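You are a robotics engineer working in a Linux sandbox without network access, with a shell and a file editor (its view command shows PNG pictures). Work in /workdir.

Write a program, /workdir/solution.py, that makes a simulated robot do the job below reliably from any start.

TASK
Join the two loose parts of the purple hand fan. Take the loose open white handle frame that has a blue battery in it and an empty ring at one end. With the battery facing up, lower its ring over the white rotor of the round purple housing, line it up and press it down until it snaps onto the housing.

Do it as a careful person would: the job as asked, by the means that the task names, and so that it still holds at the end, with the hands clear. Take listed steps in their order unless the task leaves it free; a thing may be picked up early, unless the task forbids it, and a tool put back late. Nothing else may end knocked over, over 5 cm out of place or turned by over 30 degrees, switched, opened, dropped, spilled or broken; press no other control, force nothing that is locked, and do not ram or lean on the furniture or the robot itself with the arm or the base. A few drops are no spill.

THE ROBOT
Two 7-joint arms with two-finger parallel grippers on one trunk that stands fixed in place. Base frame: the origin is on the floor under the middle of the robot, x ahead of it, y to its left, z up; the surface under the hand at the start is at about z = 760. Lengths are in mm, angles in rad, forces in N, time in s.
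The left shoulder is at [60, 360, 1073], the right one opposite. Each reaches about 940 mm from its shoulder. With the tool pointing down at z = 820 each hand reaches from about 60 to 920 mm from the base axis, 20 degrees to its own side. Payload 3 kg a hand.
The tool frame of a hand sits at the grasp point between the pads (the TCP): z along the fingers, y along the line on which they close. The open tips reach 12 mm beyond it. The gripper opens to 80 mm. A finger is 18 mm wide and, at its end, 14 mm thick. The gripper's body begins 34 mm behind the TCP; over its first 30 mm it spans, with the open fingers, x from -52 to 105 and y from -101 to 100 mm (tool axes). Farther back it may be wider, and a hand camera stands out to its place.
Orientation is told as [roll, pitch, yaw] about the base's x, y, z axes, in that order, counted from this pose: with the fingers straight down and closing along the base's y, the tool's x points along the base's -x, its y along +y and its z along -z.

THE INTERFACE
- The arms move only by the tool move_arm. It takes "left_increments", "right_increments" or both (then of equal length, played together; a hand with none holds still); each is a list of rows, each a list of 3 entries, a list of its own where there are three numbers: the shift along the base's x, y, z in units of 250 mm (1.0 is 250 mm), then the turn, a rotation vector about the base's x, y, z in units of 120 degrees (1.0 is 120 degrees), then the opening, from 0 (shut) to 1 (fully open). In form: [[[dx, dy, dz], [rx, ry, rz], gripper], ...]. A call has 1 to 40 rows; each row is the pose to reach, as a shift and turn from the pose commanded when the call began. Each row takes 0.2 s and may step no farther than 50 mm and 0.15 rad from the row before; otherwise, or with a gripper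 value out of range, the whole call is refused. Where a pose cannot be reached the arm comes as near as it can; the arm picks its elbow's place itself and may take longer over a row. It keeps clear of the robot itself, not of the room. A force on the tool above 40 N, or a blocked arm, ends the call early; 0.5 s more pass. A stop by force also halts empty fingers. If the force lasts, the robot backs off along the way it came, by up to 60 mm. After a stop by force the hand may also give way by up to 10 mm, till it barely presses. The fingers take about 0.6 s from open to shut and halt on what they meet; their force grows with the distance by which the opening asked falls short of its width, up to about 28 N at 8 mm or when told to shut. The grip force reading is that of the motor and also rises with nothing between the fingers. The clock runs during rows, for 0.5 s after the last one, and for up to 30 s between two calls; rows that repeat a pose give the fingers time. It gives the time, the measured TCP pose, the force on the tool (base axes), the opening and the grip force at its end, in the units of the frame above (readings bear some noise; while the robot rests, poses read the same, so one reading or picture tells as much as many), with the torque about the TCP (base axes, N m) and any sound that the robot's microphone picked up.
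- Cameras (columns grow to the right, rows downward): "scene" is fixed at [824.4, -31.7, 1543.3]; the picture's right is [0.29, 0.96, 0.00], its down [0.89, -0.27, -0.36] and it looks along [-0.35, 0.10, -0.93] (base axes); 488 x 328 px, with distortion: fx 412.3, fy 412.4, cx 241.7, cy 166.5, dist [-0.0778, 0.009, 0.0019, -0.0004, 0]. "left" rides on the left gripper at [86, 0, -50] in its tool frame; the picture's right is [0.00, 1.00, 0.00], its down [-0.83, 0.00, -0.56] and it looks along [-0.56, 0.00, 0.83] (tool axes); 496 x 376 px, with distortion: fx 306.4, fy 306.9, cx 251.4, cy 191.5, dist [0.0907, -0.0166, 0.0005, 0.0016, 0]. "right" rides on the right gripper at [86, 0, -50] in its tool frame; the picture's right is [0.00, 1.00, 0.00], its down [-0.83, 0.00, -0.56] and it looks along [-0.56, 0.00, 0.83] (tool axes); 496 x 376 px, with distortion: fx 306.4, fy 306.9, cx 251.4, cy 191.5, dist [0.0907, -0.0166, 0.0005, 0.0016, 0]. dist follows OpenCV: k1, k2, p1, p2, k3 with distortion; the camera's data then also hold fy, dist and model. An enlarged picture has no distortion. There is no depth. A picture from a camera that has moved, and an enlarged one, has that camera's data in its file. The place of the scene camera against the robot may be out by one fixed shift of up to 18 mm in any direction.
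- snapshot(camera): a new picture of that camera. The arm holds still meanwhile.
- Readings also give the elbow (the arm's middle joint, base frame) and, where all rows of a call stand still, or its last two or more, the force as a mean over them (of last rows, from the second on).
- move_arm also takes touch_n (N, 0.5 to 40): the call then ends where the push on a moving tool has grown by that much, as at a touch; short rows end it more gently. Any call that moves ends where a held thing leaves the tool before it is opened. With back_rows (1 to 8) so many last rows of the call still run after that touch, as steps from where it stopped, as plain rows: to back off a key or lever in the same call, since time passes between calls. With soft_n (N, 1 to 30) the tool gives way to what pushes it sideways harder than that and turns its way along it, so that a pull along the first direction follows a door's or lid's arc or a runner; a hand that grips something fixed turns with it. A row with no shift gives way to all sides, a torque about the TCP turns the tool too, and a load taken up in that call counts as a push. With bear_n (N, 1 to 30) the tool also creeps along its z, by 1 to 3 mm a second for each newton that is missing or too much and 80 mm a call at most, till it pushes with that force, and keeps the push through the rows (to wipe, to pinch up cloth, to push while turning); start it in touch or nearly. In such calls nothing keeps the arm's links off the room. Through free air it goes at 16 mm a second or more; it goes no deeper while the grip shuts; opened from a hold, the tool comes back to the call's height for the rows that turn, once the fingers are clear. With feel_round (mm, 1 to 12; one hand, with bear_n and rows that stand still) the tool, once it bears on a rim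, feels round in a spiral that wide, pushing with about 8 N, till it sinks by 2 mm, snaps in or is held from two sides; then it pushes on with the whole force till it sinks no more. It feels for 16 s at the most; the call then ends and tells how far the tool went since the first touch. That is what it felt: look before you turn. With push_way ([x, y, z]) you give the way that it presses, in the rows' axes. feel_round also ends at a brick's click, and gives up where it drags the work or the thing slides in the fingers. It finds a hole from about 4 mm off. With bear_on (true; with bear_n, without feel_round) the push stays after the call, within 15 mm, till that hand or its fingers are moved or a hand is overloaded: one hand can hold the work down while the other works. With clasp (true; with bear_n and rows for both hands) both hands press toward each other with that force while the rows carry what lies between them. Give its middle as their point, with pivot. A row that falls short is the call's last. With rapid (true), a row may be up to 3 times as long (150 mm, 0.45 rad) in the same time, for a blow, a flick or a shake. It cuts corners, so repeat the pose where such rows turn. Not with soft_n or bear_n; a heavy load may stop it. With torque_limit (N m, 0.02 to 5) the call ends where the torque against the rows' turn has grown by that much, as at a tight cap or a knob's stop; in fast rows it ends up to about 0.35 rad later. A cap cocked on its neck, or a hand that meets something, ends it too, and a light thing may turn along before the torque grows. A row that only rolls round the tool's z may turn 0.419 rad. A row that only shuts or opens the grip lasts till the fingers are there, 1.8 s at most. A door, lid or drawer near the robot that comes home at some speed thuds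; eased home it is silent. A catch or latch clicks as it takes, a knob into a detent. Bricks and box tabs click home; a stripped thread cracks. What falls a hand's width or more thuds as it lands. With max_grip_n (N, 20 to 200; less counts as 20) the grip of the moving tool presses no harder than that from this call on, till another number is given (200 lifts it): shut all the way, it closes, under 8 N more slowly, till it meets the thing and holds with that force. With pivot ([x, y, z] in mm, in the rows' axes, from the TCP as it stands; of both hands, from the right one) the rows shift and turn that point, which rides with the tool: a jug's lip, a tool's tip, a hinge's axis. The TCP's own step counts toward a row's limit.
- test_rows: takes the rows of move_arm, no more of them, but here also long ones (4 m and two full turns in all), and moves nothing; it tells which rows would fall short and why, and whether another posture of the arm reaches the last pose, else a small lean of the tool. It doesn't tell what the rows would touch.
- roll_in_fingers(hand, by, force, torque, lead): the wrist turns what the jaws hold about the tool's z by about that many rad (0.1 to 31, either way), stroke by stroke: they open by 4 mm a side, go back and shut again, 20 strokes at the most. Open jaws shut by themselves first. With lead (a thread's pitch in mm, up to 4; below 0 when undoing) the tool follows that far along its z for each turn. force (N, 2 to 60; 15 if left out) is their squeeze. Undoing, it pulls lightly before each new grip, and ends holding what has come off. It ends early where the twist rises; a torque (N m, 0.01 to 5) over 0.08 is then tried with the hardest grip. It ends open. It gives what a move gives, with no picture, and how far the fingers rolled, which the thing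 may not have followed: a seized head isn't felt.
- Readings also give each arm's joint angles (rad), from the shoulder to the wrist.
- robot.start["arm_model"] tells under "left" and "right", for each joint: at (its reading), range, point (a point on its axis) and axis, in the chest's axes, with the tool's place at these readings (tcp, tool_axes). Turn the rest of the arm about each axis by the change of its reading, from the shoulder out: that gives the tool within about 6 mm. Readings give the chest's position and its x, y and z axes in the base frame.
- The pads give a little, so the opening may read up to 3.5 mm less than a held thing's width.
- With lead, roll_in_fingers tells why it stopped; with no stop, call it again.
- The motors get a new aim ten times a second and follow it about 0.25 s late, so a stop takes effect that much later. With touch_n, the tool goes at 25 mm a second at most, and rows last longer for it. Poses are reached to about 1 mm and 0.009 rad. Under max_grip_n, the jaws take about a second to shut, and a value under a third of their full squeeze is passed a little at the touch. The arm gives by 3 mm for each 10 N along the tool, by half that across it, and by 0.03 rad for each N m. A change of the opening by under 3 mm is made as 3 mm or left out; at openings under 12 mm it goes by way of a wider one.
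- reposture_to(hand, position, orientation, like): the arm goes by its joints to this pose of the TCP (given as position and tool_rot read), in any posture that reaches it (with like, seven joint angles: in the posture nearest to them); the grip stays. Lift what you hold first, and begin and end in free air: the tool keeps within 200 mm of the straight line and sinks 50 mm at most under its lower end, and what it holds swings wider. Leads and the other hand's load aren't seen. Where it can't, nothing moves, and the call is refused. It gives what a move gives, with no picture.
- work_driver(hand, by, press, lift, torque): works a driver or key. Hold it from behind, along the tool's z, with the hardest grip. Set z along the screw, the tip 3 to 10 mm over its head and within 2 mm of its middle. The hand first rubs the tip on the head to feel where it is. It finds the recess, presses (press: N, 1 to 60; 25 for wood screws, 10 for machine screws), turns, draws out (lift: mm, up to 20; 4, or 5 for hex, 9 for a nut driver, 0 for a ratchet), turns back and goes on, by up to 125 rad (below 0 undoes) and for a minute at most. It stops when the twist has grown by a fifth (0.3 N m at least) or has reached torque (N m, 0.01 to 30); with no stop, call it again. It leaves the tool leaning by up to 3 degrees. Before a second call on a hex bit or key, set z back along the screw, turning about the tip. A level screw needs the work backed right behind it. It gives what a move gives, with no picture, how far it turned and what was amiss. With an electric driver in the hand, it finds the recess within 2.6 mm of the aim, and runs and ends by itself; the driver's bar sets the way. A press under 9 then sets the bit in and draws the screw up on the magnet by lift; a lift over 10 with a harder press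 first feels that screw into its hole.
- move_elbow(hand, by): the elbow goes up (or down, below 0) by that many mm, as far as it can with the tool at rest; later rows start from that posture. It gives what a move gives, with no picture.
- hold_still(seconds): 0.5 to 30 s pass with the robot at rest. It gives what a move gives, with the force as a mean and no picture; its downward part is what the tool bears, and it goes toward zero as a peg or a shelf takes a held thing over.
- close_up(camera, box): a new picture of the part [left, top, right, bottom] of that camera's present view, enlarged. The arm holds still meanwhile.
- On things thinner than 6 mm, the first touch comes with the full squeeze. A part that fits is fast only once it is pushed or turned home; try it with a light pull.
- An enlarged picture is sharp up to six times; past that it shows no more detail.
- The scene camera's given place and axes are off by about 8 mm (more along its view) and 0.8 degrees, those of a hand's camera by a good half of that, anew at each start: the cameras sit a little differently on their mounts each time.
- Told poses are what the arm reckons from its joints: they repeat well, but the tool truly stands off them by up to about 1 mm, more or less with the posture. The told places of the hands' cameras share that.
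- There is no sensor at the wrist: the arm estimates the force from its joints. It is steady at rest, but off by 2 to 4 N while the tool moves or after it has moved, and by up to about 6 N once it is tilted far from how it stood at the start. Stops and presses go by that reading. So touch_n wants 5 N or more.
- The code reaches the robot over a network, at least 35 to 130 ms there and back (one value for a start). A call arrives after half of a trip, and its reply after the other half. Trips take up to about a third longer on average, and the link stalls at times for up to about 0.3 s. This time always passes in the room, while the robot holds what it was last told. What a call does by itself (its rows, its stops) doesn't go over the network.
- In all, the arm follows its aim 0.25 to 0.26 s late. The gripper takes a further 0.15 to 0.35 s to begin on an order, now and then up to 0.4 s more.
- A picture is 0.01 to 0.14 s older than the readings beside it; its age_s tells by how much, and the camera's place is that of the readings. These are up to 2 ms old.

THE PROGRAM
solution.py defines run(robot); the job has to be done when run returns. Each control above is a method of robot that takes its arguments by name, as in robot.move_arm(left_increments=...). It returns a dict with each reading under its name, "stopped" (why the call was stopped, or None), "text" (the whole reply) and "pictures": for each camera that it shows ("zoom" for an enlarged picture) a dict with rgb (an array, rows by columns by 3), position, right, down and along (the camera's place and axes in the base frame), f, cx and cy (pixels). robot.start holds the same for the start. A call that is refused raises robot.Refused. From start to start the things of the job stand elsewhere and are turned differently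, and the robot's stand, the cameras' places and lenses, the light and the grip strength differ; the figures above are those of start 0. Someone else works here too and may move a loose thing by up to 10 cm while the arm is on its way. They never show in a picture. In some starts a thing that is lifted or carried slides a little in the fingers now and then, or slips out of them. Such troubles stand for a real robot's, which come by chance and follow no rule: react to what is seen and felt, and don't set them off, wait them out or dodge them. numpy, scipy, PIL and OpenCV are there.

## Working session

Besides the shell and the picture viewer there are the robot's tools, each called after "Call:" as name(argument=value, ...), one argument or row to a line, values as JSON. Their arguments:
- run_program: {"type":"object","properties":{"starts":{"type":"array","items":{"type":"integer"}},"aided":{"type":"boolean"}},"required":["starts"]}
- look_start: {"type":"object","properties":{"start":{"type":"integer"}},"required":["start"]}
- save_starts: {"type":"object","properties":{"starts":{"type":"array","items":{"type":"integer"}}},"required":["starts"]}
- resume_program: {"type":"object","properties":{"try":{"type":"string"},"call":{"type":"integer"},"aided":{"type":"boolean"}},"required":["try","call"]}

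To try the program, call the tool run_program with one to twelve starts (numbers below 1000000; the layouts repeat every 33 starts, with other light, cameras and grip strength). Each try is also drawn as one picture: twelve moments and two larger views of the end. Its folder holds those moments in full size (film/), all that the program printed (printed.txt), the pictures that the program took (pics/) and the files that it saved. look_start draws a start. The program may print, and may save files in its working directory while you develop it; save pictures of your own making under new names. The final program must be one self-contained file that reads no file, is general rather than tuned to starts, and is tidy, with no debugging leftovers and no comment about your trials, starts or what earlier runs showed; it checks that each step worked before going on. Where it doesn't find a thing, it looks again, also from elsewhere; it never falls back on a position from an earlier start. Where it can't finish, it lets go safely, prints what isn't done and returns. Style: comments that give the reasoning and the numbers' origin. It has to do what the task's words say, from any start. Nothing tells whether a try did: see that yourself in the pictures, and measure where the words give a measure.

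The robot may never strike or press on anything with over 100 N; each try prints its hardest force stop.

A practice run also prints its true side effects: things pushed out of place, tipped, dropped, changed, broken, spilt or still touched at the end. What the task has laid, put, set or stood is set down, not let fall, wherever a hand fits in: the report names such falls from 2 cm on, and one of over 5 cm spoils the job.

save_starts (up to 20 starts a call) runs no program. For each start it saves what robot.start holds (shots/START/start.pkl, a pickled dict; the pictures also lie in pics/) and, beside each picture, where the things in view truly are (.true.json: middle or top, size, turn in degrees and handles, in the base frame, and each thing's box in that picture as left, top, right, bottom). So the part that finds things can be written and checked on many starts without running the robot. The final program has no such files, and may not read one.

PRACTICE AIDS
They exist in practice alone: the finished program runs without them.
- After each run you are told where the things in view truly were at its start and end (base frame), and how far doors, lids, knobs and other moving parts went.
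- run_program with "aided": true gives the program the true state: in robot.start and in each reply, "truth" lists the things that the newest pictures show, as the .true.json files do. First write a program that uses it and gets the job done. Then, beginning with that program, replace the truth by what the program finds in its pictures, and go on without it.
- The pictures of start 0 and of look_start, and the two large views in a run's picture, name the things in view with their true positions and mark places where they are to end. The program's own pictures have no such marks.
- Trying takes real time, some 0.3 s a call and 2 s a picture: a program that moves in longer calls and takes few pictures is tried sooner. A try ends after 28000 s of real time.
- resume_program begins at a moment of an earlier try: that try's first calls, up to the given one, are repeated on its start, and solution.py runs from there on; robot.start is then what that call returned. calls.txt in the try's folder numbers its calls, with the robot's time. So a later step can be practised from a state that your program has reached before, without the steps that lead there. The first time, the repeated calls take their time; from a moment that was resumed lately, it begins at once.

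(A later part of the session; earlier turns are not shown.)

Call:
run_program(
  starts=[4,12,13,14,15,16,17,18],
  aided=true,
)

```text
start 4: the program ran to its end; ended at 141 s after 65 calls; force stops 0; side effects: none; picture: runs/024_start4/film.png
truly, at the start (base frame, mm): motor housing middle [735.0, -70.0, 773.0], turned -91.0 degrees; square hanging loop middle [629.0, -226.0, 761.0], turned 159.0 degrees; small screw middle [515.0, -414.0, 761.0], turned 16.0 degrees; screw tray middle [670.0, -408.0, 773.0], turned -129.0 degrees; small screw middle [521.0, -438.0, 761.0], turned 36.0 degrees; small screw middle [529.0, -442.0, 761.0], turned -109.0 degrees; small screw middle [525.0, -444.0, 761.0], turned -123.0 degrees; small screw middle [536.0, -452.0, 761.0], turned 28.0 degrees; small screw middle [530.0, -451.0, 761.0], turned 71.0 degrees; small screw middle [505.0, -445.0, 761.0], turned -159.0 degrees; small screw middle [523.0, -453.0, 761.0], turned 50.0 degrees; small screw middle [552.0, -456.0, 761.0], turned -94.0 degrees; small screw middle [518.0, -451.0, 761.0], turned -118.0 degrees; small screw middle [544.0, -457.0, 761.0], turned -67.0 degrees; small screw middle [537.0, -458.0, 761.0], turned 142.0 degrees; small screw middle [527.0, -458.0, 761.0], turned -23.0 degrees
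truly, at the end (base frame, mm): motor housing middle [742.0, -63.0, 776.0], turned -72.0 degrees; fan rotor middle [740.0, -64.0, 796.0], turned to -0.3 degrees (shut 0.0, open 360.0); fan button middle [712.0, -92.0, 780.0], slid to -0.0 (shut 0.0, open 1.0); handle frame middle [693.0, -81.0, 781.0], turned -70.0 degrees; motor lead middle [706.0, -77.0, 770.0]; battery cell middle [660.0, -92.0, 777.0], turned -70.0 degrees; motor plug middle [688.0, -93.0, 764.0], turned -115.0 degrees; cooling plate middle [714.0, -31.0, 762.0], turned -153.0 degrees; round hanging loop middle [835.0, -112.0, 769.0], turned -115.0 degrees; square hanging loop middle [629.0, -226.0, 761.0], turned 159.0 degrees; handle frame middle [914.0, -149.0, 781.0], turned -115.0 degrees; rear shell middle [914.0, -149.0, 793.0], turned -115.0 degrees; cooling plate middle [949.0, -134.0, 762.0], turned -153.0 degrees; fan rotor middle [960.0, -171.0, 796.0], turned to -0.0 degrees (shut 0.0, open 360.0); hand fan middle [962.0, -172.0, 776.0], turned -115.0 degrees; screw tray middle [745.0, -360.0, 773.0], turned -131.0 degrees
truly, parts that move: fan rotor turns from 0 (shut) to 360 (open) degrees: 0 at the start, 0 to 0 on the way, -0 at the end; fan button slides from 0 (shut) to 1 (open) mm: -0 at the start, -0 to -0 on the way, -0 at the end; fan rotor turns from 0 (shut) to 360 (open) degrees: -0 at the start, -0 to -0 on the way, -0 at the end; long carton flap turns from 0 (shut) to 180 (open) degrees: 215.6 at the start, 215.6 to 215.6 on the way, 215.6 at the end; fan rotor turns from 0 (shut) to 360 (open) degrees: 0 at the start, -0.1 to 0 on the way, -0.1 at the end; fan rotor turns from 0 (shut) to 360 (open) degrees: -0 at the start, -0.1 to -0 on the way, -0.1 at the end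; fan rotor turns from 0 (shut) to 360 (open) degrees: -0 at the start, -0 to -0 on the way, -0 at the end; outer carton flap turns from 0 (shut) to 180 (open) degrees: 213.6 at the start, 213.6 to 213.6 on the way, 213.6 at the end
The frame is snapped onto the housing.

start 12: the program ran to its end; ended at 136 s after 60 calls; force stops 0; side effects: none; picture: runs/024_start12/film.png
truly, at the start (base frame, mm): motor housing middle [894.0, -229.0, 773.0], turned -85.0 degrees; direction slide middle [428.0, -452.0, 799.0], slid to 0.0 (shut 0.0, open 6.0); driver lever middle [484.0, -479.0, 802.0], turned to -0.0 degrees (shut 0.0, open 7.0); electric screwdriver middle [475.0, -475.0, 778.0], turned -116.0 degrees; square hanging loop middle [664.0, -191.0, 761.0], turned 159.0 degrees; screw tray middle [705.0, -373.0, 773.0], turned -129.0 degrees; driver bit middle [574.0, -524.0, 778.0], turned to 0.0 degrees (shut 0.0, open 360.0); battery cell middle [803.0, 74.0, 772.0], turned -135.0 degrees; handle frame middle [828.0, 49.0, 771.0], turned -135.0 degrees; fan button middle [826.0, 27.0, 768.0], slid to -0.0 (shut 0.0, open 1.0); screw tray middle [780.0, -325.0, 773.0], turned -131.0 degrees; rear shell middle [334.0, -580.0, 793.0], turned -131.0 degrees; handle frame middle [334.0, -580.0, 781.0], turned -131.0 degrees; motor plug middle [840.0, -258.0, 763.0], turned -97.0 degrees; motor lead middle [854.0, -240.0, 775.0]; round hanging loop middle [871.0, -77.0, 769.0], turned -115.0 degrees
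truly, at the end (base frame, mm): motor housing middle [894.0, -229.0, 776.0], turned -86.0 degrees; fan rotor middle [892.0, -229.0, 796.0], turned to 0.4 degrees (shut 0.0, open 360.0); fan button middle [858.0, -250.0, 780.0], slid to -0.0 (shut 0.0, open 1.0); handle frame middle [842.0, -234.0, 781.0], turned -85.0 degrees; motor lead middle [858.0, -239.0, 770.0]; battery cell middle [807.0, -237.0, 777.0], turned -85.0 degrees; motor plug middle [842.0, -257.0, 764.0], turned -110.0 degrees; cooling plate middle [870.0, -192.0, 762.0], turned -146.0 degrees; small screw middle [796.0, -297.0, 780.0], turned -63.0 degrees; small screw middle [793.0, -294.0, 780.0], turned -77.0 degrees; small screw middle [800.0, -300.0, 780.0], turned -48.0 degrees; small screw middle [789.0, -290.0, 780.0], turned -116.0 degrees; small screw middle [804.0, -303.0, 780.0], turned -121.0 degrees; small screw middle [785.0, -287.0, 780.0], turned -110.0 degrees; small screw middle [808.0, -307.0, 780.0], turned -92.0 degrees; small screw middle [781.0, -284.0, 780.0], turned -60.0 degrees
truly, parts that move: direction slide slides from 0 (shut) to 6 (open) mm: 0 at the start, 0 to 0 on the way, 0 at the end; driver lever turns from 0 (shut) to 7 (open) degrees: -0 at the start, -0 to -0 on the way, -0 at the end; driver bit turns from 0 (shut) to 360 (open) degrees: 0 at the start, 0 to 0 on the way, 0 at the end; fan button slides from 0 (shut) to 1 (open) mm: -0 at the start, -0 to -0 on the way, -0 at the end; long carton flap turns from 0 (shut) to 180 (open) degrees: 215.6 at the start, 215.6 to 215.6 on the way, 215.6 at the end; fan rotor turns from 0 (shut) to 360 (open) degrees: 0 at the start, 0 to 0.1 on the way, 0.1 at the end; fan rotor turns from 0 (shut) to 360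 (open) degrees: -0 at the start, -0 to -0 on the way, -0 at the end; fan rotor turns from 0 (shut) to 360 (open) degrees: 0 at the start, 0 to 0.4 on the way, 0.4 at the end
The frame is snapped onto the housing.

start 13: the program ran to its end; ended at 334 s after 161 calls; force stops 0; side effects: cooler was pushed out of place; housing was pushed out of place; motor lead was pushed out of place; cooler lead was pushed out of place; picture: runs/024_start13/film.png
truly, at the start (base frame, mm): motor housing middle [846.0, -306.0, 773.0], turned 34.0 degrees; rear shell middle [299.0, -615.0, 793.0], turned -131.0 degrees; rear shell middle [226.0, -674.0, 793.0], turned -138.0 degrees; fan rotor middle [336.0, -648.0, 796.0], turned to -0.0 degrees (shut 0.0, open 360.0); fan rotor middle [259.0, -711.0, 796.0], turned to -0.0 degrees (shut 0.0, open 360.0); battery cell middle [768.0, 38.0, 772.0], turned -135.0 degrees; fan button middle [298.0, -637.0, 780.0], slid to -0.0 (shut 0.0, open 1.0); hand fan middle [338.0, -649.0, 776.0], turned -131.0 degrees; hand fan middle [261.0, -713.0, 776.0], turned -138.0 degrees; handle frame middle [299.0, -615.0, 781.0], turned -131.0 degrees; handle frame middle [793.0, 14.0, 771.0], turned -135.0 degrees; handle frame middle [226.0, -674.0, 781.0], turned -138.0 degrees; open hand fan middle [190.0, -784.0, 776.0], turned -133.0 degrees; air speed tester middle [492.0, -786.0, 778.0], turned -135.0 degrees; driver lever middle [448.0, -514.0, 802.0], turned to -0.0 degrees (shut 0.0, open 7.0); direction slide middle [393.0, -487.0, 799.0], slid to 0.0 (shut 0.0, open 6.0)
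truly, at the end (base frame, mm): motor housing middle [715.0, -205.0, 773.0], turned -90.0 degrees; fan button middle [675.0, -224.0, 783.0], slid to -0.0 (shut 0.0, open 1.0); handle frame middle [661.0, -206.0, 782.0], turned -92.0 degrees; fan rotor middle [715.0, -205.0, 793.0], turned to 106.2 degrees (shut 0.0, open 360.0); battery cell middle [626.0, -205.0, 778.0], turned -91.0 degrees; motor lead middle [679.0, -215.0, 770.0]; cooling plate lead middle [698.0, -179.0, 775.0]; motor plug middle [666.0, -236.0, 765.0], turned -109.0 degrees; cooling plate middle [696.0, -179.0, 770.0], turned -152.0 degrees; square hanging loop middle [629.0, -226.0, 761.0], turned 159.0 degrees; handle screw middle [727.0, -303.0, 779.0], turned -135.0 degrees; small screw middle [723.0, -307.0, 780.0], turned -54.0 degrees; small screw middle [731.0, -306.0, 780.0], turned -110.0 degrees; small screw middle [727.0, -310.0, 780.0], turned -97.0 degrees; small screw middle [735.0, -309.0, 780.0], turned -134.0 degrees; screw tray middle [745.0, -360.0, 773.0], turned -131.0 degrees
truly, parts that move: fan rotor turns from 0 (shut) to 360 (open) degrees: -0 at the start, -0 to -0 on the way, -0 at the end; fan rotor turns from 0 (shut) to 360 (open) degrees: -0 at the start, -0 to -0 on the way, -0 at the end; fan button slides from 0 (shut) to 1 (open) mm: -0 at the start, -0 to -0 on the way, -0 at the end; driver lever turns from 0 (shut) to 7 (open) degrees: -0 at the start, -0 to -0 on the way, -0 at the end; direction slide slides from 0 (shut) to 6 (open) mm: 0 at the start, 0 to 0 on the way, 0 at the end; charger switch turns from 0 (shut) to 20 (open) degrees: -0 at the start, -0 to -0 on the way, -0 at the end; fan rotor turns from 0 (shut) to 360 (open) degrees: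 0 at the start, 0 to 0 on the way, 0 at the end; fan rotor turns from 0 (shut) to 360 (open) degrees: -0 at the start, -0 to -0 on the way, -0 at the end
Looking again: the ring is not where the hand should hold it.
The frame is snapped onto the housing.

start 14: the program ran to its end; ended at 88 s after 46 calls; force stops 0; side effects: none; picture: runs/024_start14/film.png
truly, at the start (base frame, mm): motor housing middle [853.0, -266.0, 773.0], turned -25.0 degrees; small screw middle [515.0, -414.0, 761.0], turned 16.0 degrees; square hanging loop middle [629.0, -226.0, 761.0], turned 159.0 degrees; small screw middle [521.0, -438.0, 761.0], turned 36.0 degrees; small screw middle [505.0, -445.0, 761.0], turned -159.0 degrees; small screw middle [529.0, -442.0, 761.0], turned -109.0 degrees; small screw middle [525.0, -444.0, 761.0], turned -123.0 degrees; small screw middle [518.0, -451.0, 761.0], turned -118.0 degrees; small screw middle [523.0, -453.0, 761.0], turned 50.0 degrees; small screw middle [530.0, -451.0, 761.0], turned 71.0 degrees; small screw middle [504.0, -459.0, 761.0], turned 36.0 degrees; small screw middle [536.0, -452.0, 761.0], turned 28.0 degrees; small screw middle [527.0, -458.0, 761.0], turned -23.0 degrees; small screw middle [518.0, -462.0, 761.0], turned 115.0 degrees; small screw middle [537.0, -458.0, 761.0], turned 142.0 degrees; small screw middle [527.0, -463.0, 761.0], turned 150.0 degrees
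truly, at the end (base frame, mm): motor housing middle [846.0, -258.0, 773.0], turned -6.0 degrees; battery cell middle [768.0, 38.0, 772.0], turned -135.0 degrees; handle frame middle [793.0, 14.0, 771.0], turned -135.0 degrees; round hanging loop middle [835.0, -112.0, 769.0], turned -115.0 degrees; handle frame middle [914.0, -149.0, 781.0], turned -115.0 degrees; rear shell middle [914.0, -149.0, 793.0], turned -115.0 degrees; rear shell middle [807.0, 551.0, 663.0], turned 135.0 degrees; square hanging loop middle [629.0, -226.0, 761.0], turned 159.0 degrees; rear shell middle [783.0, 598.0, 663.0], turned -45.0 degrees; long carton flap middle [699.0, 371.0, 648.0], turned to 215.6 degrees (shut 0.0, open 180.0); cooling plate middle [949.0, -134.0, 762.0], turned -153.0 degrees; fan rotor middle [960.0, -171.0, 796.0], turned to -0.0 degrees (shut 0.0, open 360.0); fan rotor middle [846.0, -258.0, 793.0], turned to 0.2 degrees (shut 0.0, open 360.0)
truly, parts that move: fan rotor turns from 0 (shut) to 360 (open) degrees: 0 at the start, 0 to 0 on the way, 0 at the end; fan rotor turns from 0 (shut) to 360 (open) degrees: -0 at the start, -0 to -0 on the way, -0 at the end; long carton flap turns from 0 (shut) to 180 (open) degrees: 215.6 at the start, 215.6 to 215.6 on the way, 215.6 at the end; fan rotor turns from 0 (shut) to 360 (open) degrees: -0 at the start, -0 to 0.2 on the way, 0.2 at the end; fan rotor turns from 0 (shut) to 360 (open) degrees: 0.2 at the start, 0.2 to 0.2 on the way, 0.2 at the end; fan button slides from 0 (shut) to 1 (open) mm: -0 at the start, -0 to -0 on the way, -0 at the end
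Looking again: the right arm was stopped: out of reach.
Not done: there is no room or reach to set the frame on the housing.

start 15: the program ran to its end; ended at 124 s after 63 calls; force stops 0; side effects: none; picture: runs/024_start15/film.png
truly, at the start (base frame, mm): motor housing middle [649.0, -97.0, 773.0], turned 154.0 degrees; battery cell middle [733.0, 3.0, 772.0], turned -135.0 degrees; square hanging loop middle [593.0, -262.0, 761.0], turned 159.0 degrees; handle frame middle [757.0, -22.0, 771.0], turned -135.0 degrees; motor lead middle [661.0, -61.0, 770.0]; motor plug middle [655.0, -47.0, 749.0], turned 143.0 degrees; fan rotor middle [649.0, -97.0, 793.0], turned to -0.0 degrees (shut 0.0, open 360.0); long carton flap middle [664.0, 336.0, 648.0], turned to 215.6 degrees (shut 0.0, open 180.0); small screw middle [469.0, -494.0, 761.0], turned 36.0 degrees; screw tray middle [634.0, -443.0, 773.0], turned -129.0 degrees; driver lever middle [413.0, -550.0, 802.0], turned to -0.0 degrees (shut 0.0, open 7.0); cooling plate middle [695.0, -93.0, 762.0], turned 88.0 degrees; outer carton flap middle [672.0, 333.0, 622.0], turned to 213.6 degrees (shut 0.0, open 180.0); electric screwdriver middle [405.0, -546.0, 778.0], turned -116.0 degrees; screw tray middle [709.0, -396.0, 773.0], turned -131.0 degrees; driver bit middle [504.0, -595.0, 778.0], turned to 0.0 degrees (shut 0.0, open 360.0)
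truly, at the end (base frame, mm): motor housing middle [652.0, -88.0, 776.0], turned 134.0 degrees; fan rotor middle [653.0, -86.0, 796.0], turned to -0.3 degrees (shut 0.0, open 360.0); fan button middle [667.0, -49.0, 780.0], slid to -0.0 (shut 0.0, open 1.0); handle frame middle [689.0, -51.0, 781.0], turned 134.0 degrees; battery cell middle [715.0, -27.0, 777.0], turned 134.0 degrees; motor lead middle [668.0, -57.0, 766.0]; cooling plate lead middle [680.0, -98.0, 767.0]; cooling plate middle [692.0, -96.0, 762.0], turned 97.0 degrees; motor plug middle [660.0, -37.0, 752.0], turned 134.0 degrees; round hanging loop middle [800.0, -147.0, 769.0], turned -115.0 degrees; handle frame middle [879.0, -185.0, 781.0], turned -115.0 degrees; square hanging loop middle [593.0, -262.0, 761.0], turned 159.0 degrees; rear shell middle [879.0, -185.0, 793.0], turned -115.0 degrees; driver bit middle [504.0, -595.0, 778.0], turned to 0.0 degrees (shut 0.0, open 360.0); small screw middle [521.0, -524.0, 761.0], turned -149.0 degrees; small screw middle [521.0, -517.0, 761.0], turned 141.0 degrees
truly, parts that move: fan rotor turns from 0 (shut) to 360 (open) degrees: -0 at the start, -0.3 to -0 on the way, -0.3 at the end; long carton flap turns from 0 (shut) to 180 (open) degrees: 215.6 at the start, 215.6 to 215.6 on the way, 215.6 at the end; driver lever turns from 0 (shut) to 7 (open) degrees: -0 at the start, -0 to -0 on the way, -0 at the end; outer carton flap turns from 0 (shut) to 180 (open) degrees: 213.6 at the start, 213.6 to 213.6 on the way, 213.6 at the end; driver bit turns from 0 (shut) to 360 (open) degrees: 0 at the start, 0 to 0 on the way, 0 at the end; fan rotor turns from 0 (shut) to 360 (open) degrees: -0 at the start, -0 to -0 on the way, -0 at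 the end; fan rotor turns from 0 (shut) to 360 (open) degrees: -0 at the start, -0 to -0 on the way, -0 at the end; fan rotor turns from 0 (shut) to 360 (open) degrees: -0 at the start, -0 to -0 on the way, -0 at the end
The frame is snapped onto the housing.

start 16: the program ran to its end; ended at 151 s after 71 calls; force stops 0; side effects: none; picture: runs/024_start16/film.png
truly, at the start (base frame, mm): motor housing middle [832.0, -194.0, 773.0], turned -54.0 degrees; square hanging loop middle [664.0, -191.0, 761.0], turned 159.0 degrees; driver lever middle [484.0, -479.0, 802.0], turned to -0.0 degrees (shut 0.0, open 7.0); electric screwdriver middle [475.0, -475.0, 778.0], turned -116.0 degrees; screw tray middle [705.0, -373.0, 773.0], turned -129.0 degrees; motor lead middle [803.0, -223.0, 775.0]; cooling plate middle [790.0, -175.0, 762.0], turned -120.0 degrees; driver bit middle [574.0, -524.0, 778.0], turned to 0.0 degrees (shut 0.0, open 360.0); screw tray middle [780.0, -325.0, 773.0], turned -131.0 degrees; motor plug middle [801.0, -246.0, 763.0], turned -66.0 degrees; fan rotor middle [832.0, -194.0, 793.0], turned to 0.0 degrees (shut 0.0, open 360.0); battery cell middle [803.0, 74.0, 772.0], turned -135.0 degrees; handle frame middle [828.0, 49.0, 771.0], turned -135.0 degrees
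truly, at the end (base frame, mm): motor housing middle [829.0, -202.0, 776.0], turned -75.0 degrees; fan rotor middle [826.0, -202.0, 796.0], turned to 0.6 degrees (shut 0.0, open 360.0); fan button middle [797.0, -229.0, 780.0], slid to -0.0 (shut 0.0, open 1.0); handle frame middle [779.0, -216.0, 781.0], turned -74.0 degrees; battery cell middle [745.0, -226.0, 777.0], turned -74.0 degrees; motor lead middle [800.0, -222.0, 770.0]; handle screw middle [762.0, -267.0, 779.0], turned -135.0 degrees; small screw middle [766.0, -271.0, 780.0], turned -110.0 degrees; small screw middle [770.0, -274.0, 780.0], turned -134.0 degrees; small screw middle [759.0, -271.0, 780.0], turned -54.0 degrees; small screw middle [774.0, -277.0, 780.0], turned -77.0 degrees; small screw middle [763.0, -275.0, 780.0], turned -97.0 degrees; small screw middle [766.0, -278.0, 780.0], turned -82.0 degrees; small screw middle [777.0, -280.0, 780.0], turned -70.0 degrees; small screw middle [770.0, -281.0, 780.0], turned -133.0 degrees; small screw middle [759.0, -279.0, 780.0], turned -116.0 degrees
truly, parts that move: driver lever turns from 0 (shut) to 7 (open) degrees: -0 at the start, -0 to -0 on the way, -0 at the end; driver bit turns from 0 (shut) to 360 (open) degrees: 0 at the start, 0 to 0 on the way, 0 at the end; fan rotor turns from 0 (shut) to 360 (open) degrees: 0 at the start, -0.1 to 0.6 on the way, 0.6 at the end; long carton flap turns from 0 (shut) to 180 (open) degrees: 215.6 at the start, 215.6 to 215.6 on the way, 215.6 at the end; fan rotor turns from 0 (shut) to 360 (open) degrees: 0 at the start, 0 to 0 on the way, 0 at the end; fan rotor turns from 0 (shut) to 360 (open) degrees: -0 at the start, -0 to -0 on the way, -0 at the end; fan button slides from 0 (shut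) to 1 (open) mm: -0 at the start, -0 to -0 on the way, -0 at the end; vane wheel turns from 0 (shut) to 360 (open) degrees: 0 at the start, 0 to 0 on the way, 0 at the end
The frame is snapped onto the housing.

start 17: the program ran to its end; ended at 80 s after 44 calls; force stops 0; side effects: none; picture: runs/024_start17/film.png
truly, at the start (base frame, mm): motor housing middle [796.0, -328.0, 773.0], turned -120.0 degrees; small screw middle [514.0, -485.0, 761.0], turned 16.0 degrees; square hanging loop middle [629.0, -297.0, 761.0], turned 159.0 degrees; small screw middle [521.0, -508.0, 761.0], turned 36.0 degrees; small screw middle [529.0, -513.0, 761.0], turned -109.0 degrees; small screw middle [525.0, -515.0, 761.0], turned -123.0 degrees; small screw middle [505.0, -516.0, 761.0], turned -159.0 degrees; small screw middle [530.0, -522.0, 761.0], turned 71.0 degrees; small screw middle [536.0, -523.0, 761.0], turned 28.0 degrees; small screw middle [518.0, -521.0, 761.0], turned -118.0 degrees; small screw middle [523.0, -524.0, 761.0], turned 50.0 degrees; small screw middle [527.0, -529.0, 761.0], turned -23.0 degrees; small screw middle [544.0, -528.0, 761.0], turned -67.0 degrees; small screw middle [504.0, -529.0, 761.0], turned 36.0 degrees; small screw middle [518.0, -533.0, 761.0], turned 115.0 degrees; small screw middle [527.0, -534.0, 761.0], turned 150.0 degrees
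truly, at the end (base frame, mm): motor housing middle [796.0, -328.0, 776.0], turned -120.0 degrees; fan rotor middle [794.0, -326.0, 796.0], turned to 0.1 degrees (shut 0.0, open 360.0); fan button middle [755.0, -323.0, 780.0], slid to -0.0 (shut 0.0, open 1.0); handle frame middle [751.0, -301.0, 781.0], turned -120.0 degrees; motor lead middle [761.0, -316.0, 770.0]; battery cell middle [721.0, -284.0, 777.0], turned -120.0 degrees; motor plug middle [737.0, -322.0, 764.0], turned -146.0 degrees; cooling plate lead middle [797.0, -297.0, 767.0]; handle screw middle [727.0, -374.0, 779.0], turned -135.0 degrees; small screw middle [731.0, -377.0, 780.0], turned -110.0 degrees; small screw middle [734.0, -380.0, 780.0], turned -134.0 degrees; cooling plate middle [797.0, -284.0, 762.0], turned 179.0 degrees; small screw middle [723.0, -378.0, 780.0], turned -54.0 degrees; small screw middle [738.0, -383.0, 780.0], turned -77.0 degrees; small screw middle [727.0, -381.0, 780.0], turned -97.0 degrees; small screw middle [742.0, -387.0, 780.0], turned -70.0 degrees
truly, parts that move: fan rotor turns from 0 (shut) to 360 (open) degrees: 0 at the start, 0 to 0 on the way, 0 at the end; fan rotor turns from 0 (shut) to 360 (open) degrees: -0 at the start, -0 to -0 on the way, -0 at the end; fan button slides from 0 (shut) to 1 (open) mm: -0 at the start, -0 to -0 on the way, -0 at the end; fan rotor turns from 0 (shut) to 360 (open) degrees: 0 at the start, 0 to 0.1 on the way, 0.1 at the end; fan rotor turns from 0 (shut) to 360 (open) degrees: 0 at the start, 0 to 0 on the way, 0 at the end
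The frame is snapped onto the housing.

start 18: the program ran to its end; ended at 132 s after 62 calls; force stops 0; side effects: none; picture: runs/024_start18/film.png
truly, at the start (base frame, mm): motor housing middle [695.0, -88.0, 773.0], turned 119.0 degrees; square hanging loop middle [629.0, -226.0, 761.0], turned 159.0 degrees; battery cell middle [768.0, 38.0, 772.0], turned -135.0 degrees; small screw middle [515.0, -414.0, 761.0], turned 16.0 degrees; fan rotor middle [695.0, -88.0, 793.0], turned to 0.0 degrees (shut 0.0, open 360.0); screw tray middle [670.0, -408.0, 773.0], turned -129.0 degrees; handle frame middle [793.0, 14.0, 771.0], turned -135.0 degrees; small screw middle [521.0, -438.0, 761.0], turned 36.0 degrees; small screw middle [529.0, -442.0, 761.0], turned -109.0 degrees; small screw middle [525.0, -444.0, 761.0], turned -123.0 degrees; screw tray middle [745.0, -360.0, 773.0], turned -131.0 degrees; small screw middle [536.0, -452.0, 761.0], turned 28.0 degrees; small screw middle [530.0, -451.0, 761.0], turned 71.0 degrees; small screw middle [552.0, -456.0, 761.0], turned -94.0 degrees; small screw middle [523.0, -453.0, 761.0], turned 50.0 degrees; small screw middle [518.0, -451.0, 761.0], turned -118.0 degrees
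truly, at the end (base frame, mm): motor housing middle [693.0, -102.0, 776.0], turned 150.0 degrees; fan rotor middle [694.0, -99.0, 796.0], turned to -0.1 degrees (shut 0.0, open 360.0); fan button middle [698.0, -60.0, 780.0], slid to -0.0 (shut 0.0, open 1.0); handle frame middle [721.0, -57.0, 781.0], turned 148.0 degrees; motor lead middle [711.0, -68.0, 770.0]; battery cell middle [739.0, -27.0, 777.0], turned 148.0 degrees; motor plug middle [715.0, -43.0, 764.0], turned 105.0 degrees; cooling plate middle [733.0, -111.0, 762.0], turned 57.0 degrees; round hanging loop middle [835.0, -112.0, 769.0], turned -115.0 degrees; square hanging loop middle [629.0, -226.0, 761.0], turned 159.0 degrees; handle frame middle [914.0, -149.0, 781.0], turned -115.0 degrees; rear shell middle [914.0, -149.0, 793.0], turned -115.0 degrees; cooling plate middle [949.0, -134.0, 762.0], turned -153.0 degrees; fan rotor middle [960.0, -171.0, 796.0], turned to -0.0 degrees (shut 0.0, open 360.0); hand fan middle [962.0, -172.0, 776.0], turned -115.0 degrees; screw tray middle [745.0, -360.0, 773.0], turned -131.0 degrees
truly, parts that move: fan rotor turns from 0 (shut) to 360 (open) degrees: 0 at the start, 0 to 0 on the way, 0 at the end; fan rotor turns from 0 (shut) to 360 (open) degrees: 0 at the start, 0 to 0 on the way, 0 at the end; fan button slides from 0 (shut) to 1 (open) mm: -0 at the start, -0 to -0 on the way, -0 at the end; fan rotor turns from 0 (shut) to 360 (open) degrees: -0 at the start, -0 to -0 on the way, -0 at the end; long carton flap turns from 0 (shut) to 180 (open) degrees: 215.6 at the start, 215.6 to 215.6 on the way, 215.6 at the end; fan rotor turns from 0 (shut) to 360 (open) degrees: 0 at the start, 0 to 0 on the way, 0 at the end; fan rotor turns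 from 0 (shut) to 360 (open) degrees: -0 at the start, -0.3 to -0 on the way, -0.1 at the end; fan rotor turns from 0 (shut) to 360 (open) degrees: 0 at the start, 0 to 0 on the way, 0 at the end
The frame is snapped onto the housing.
```

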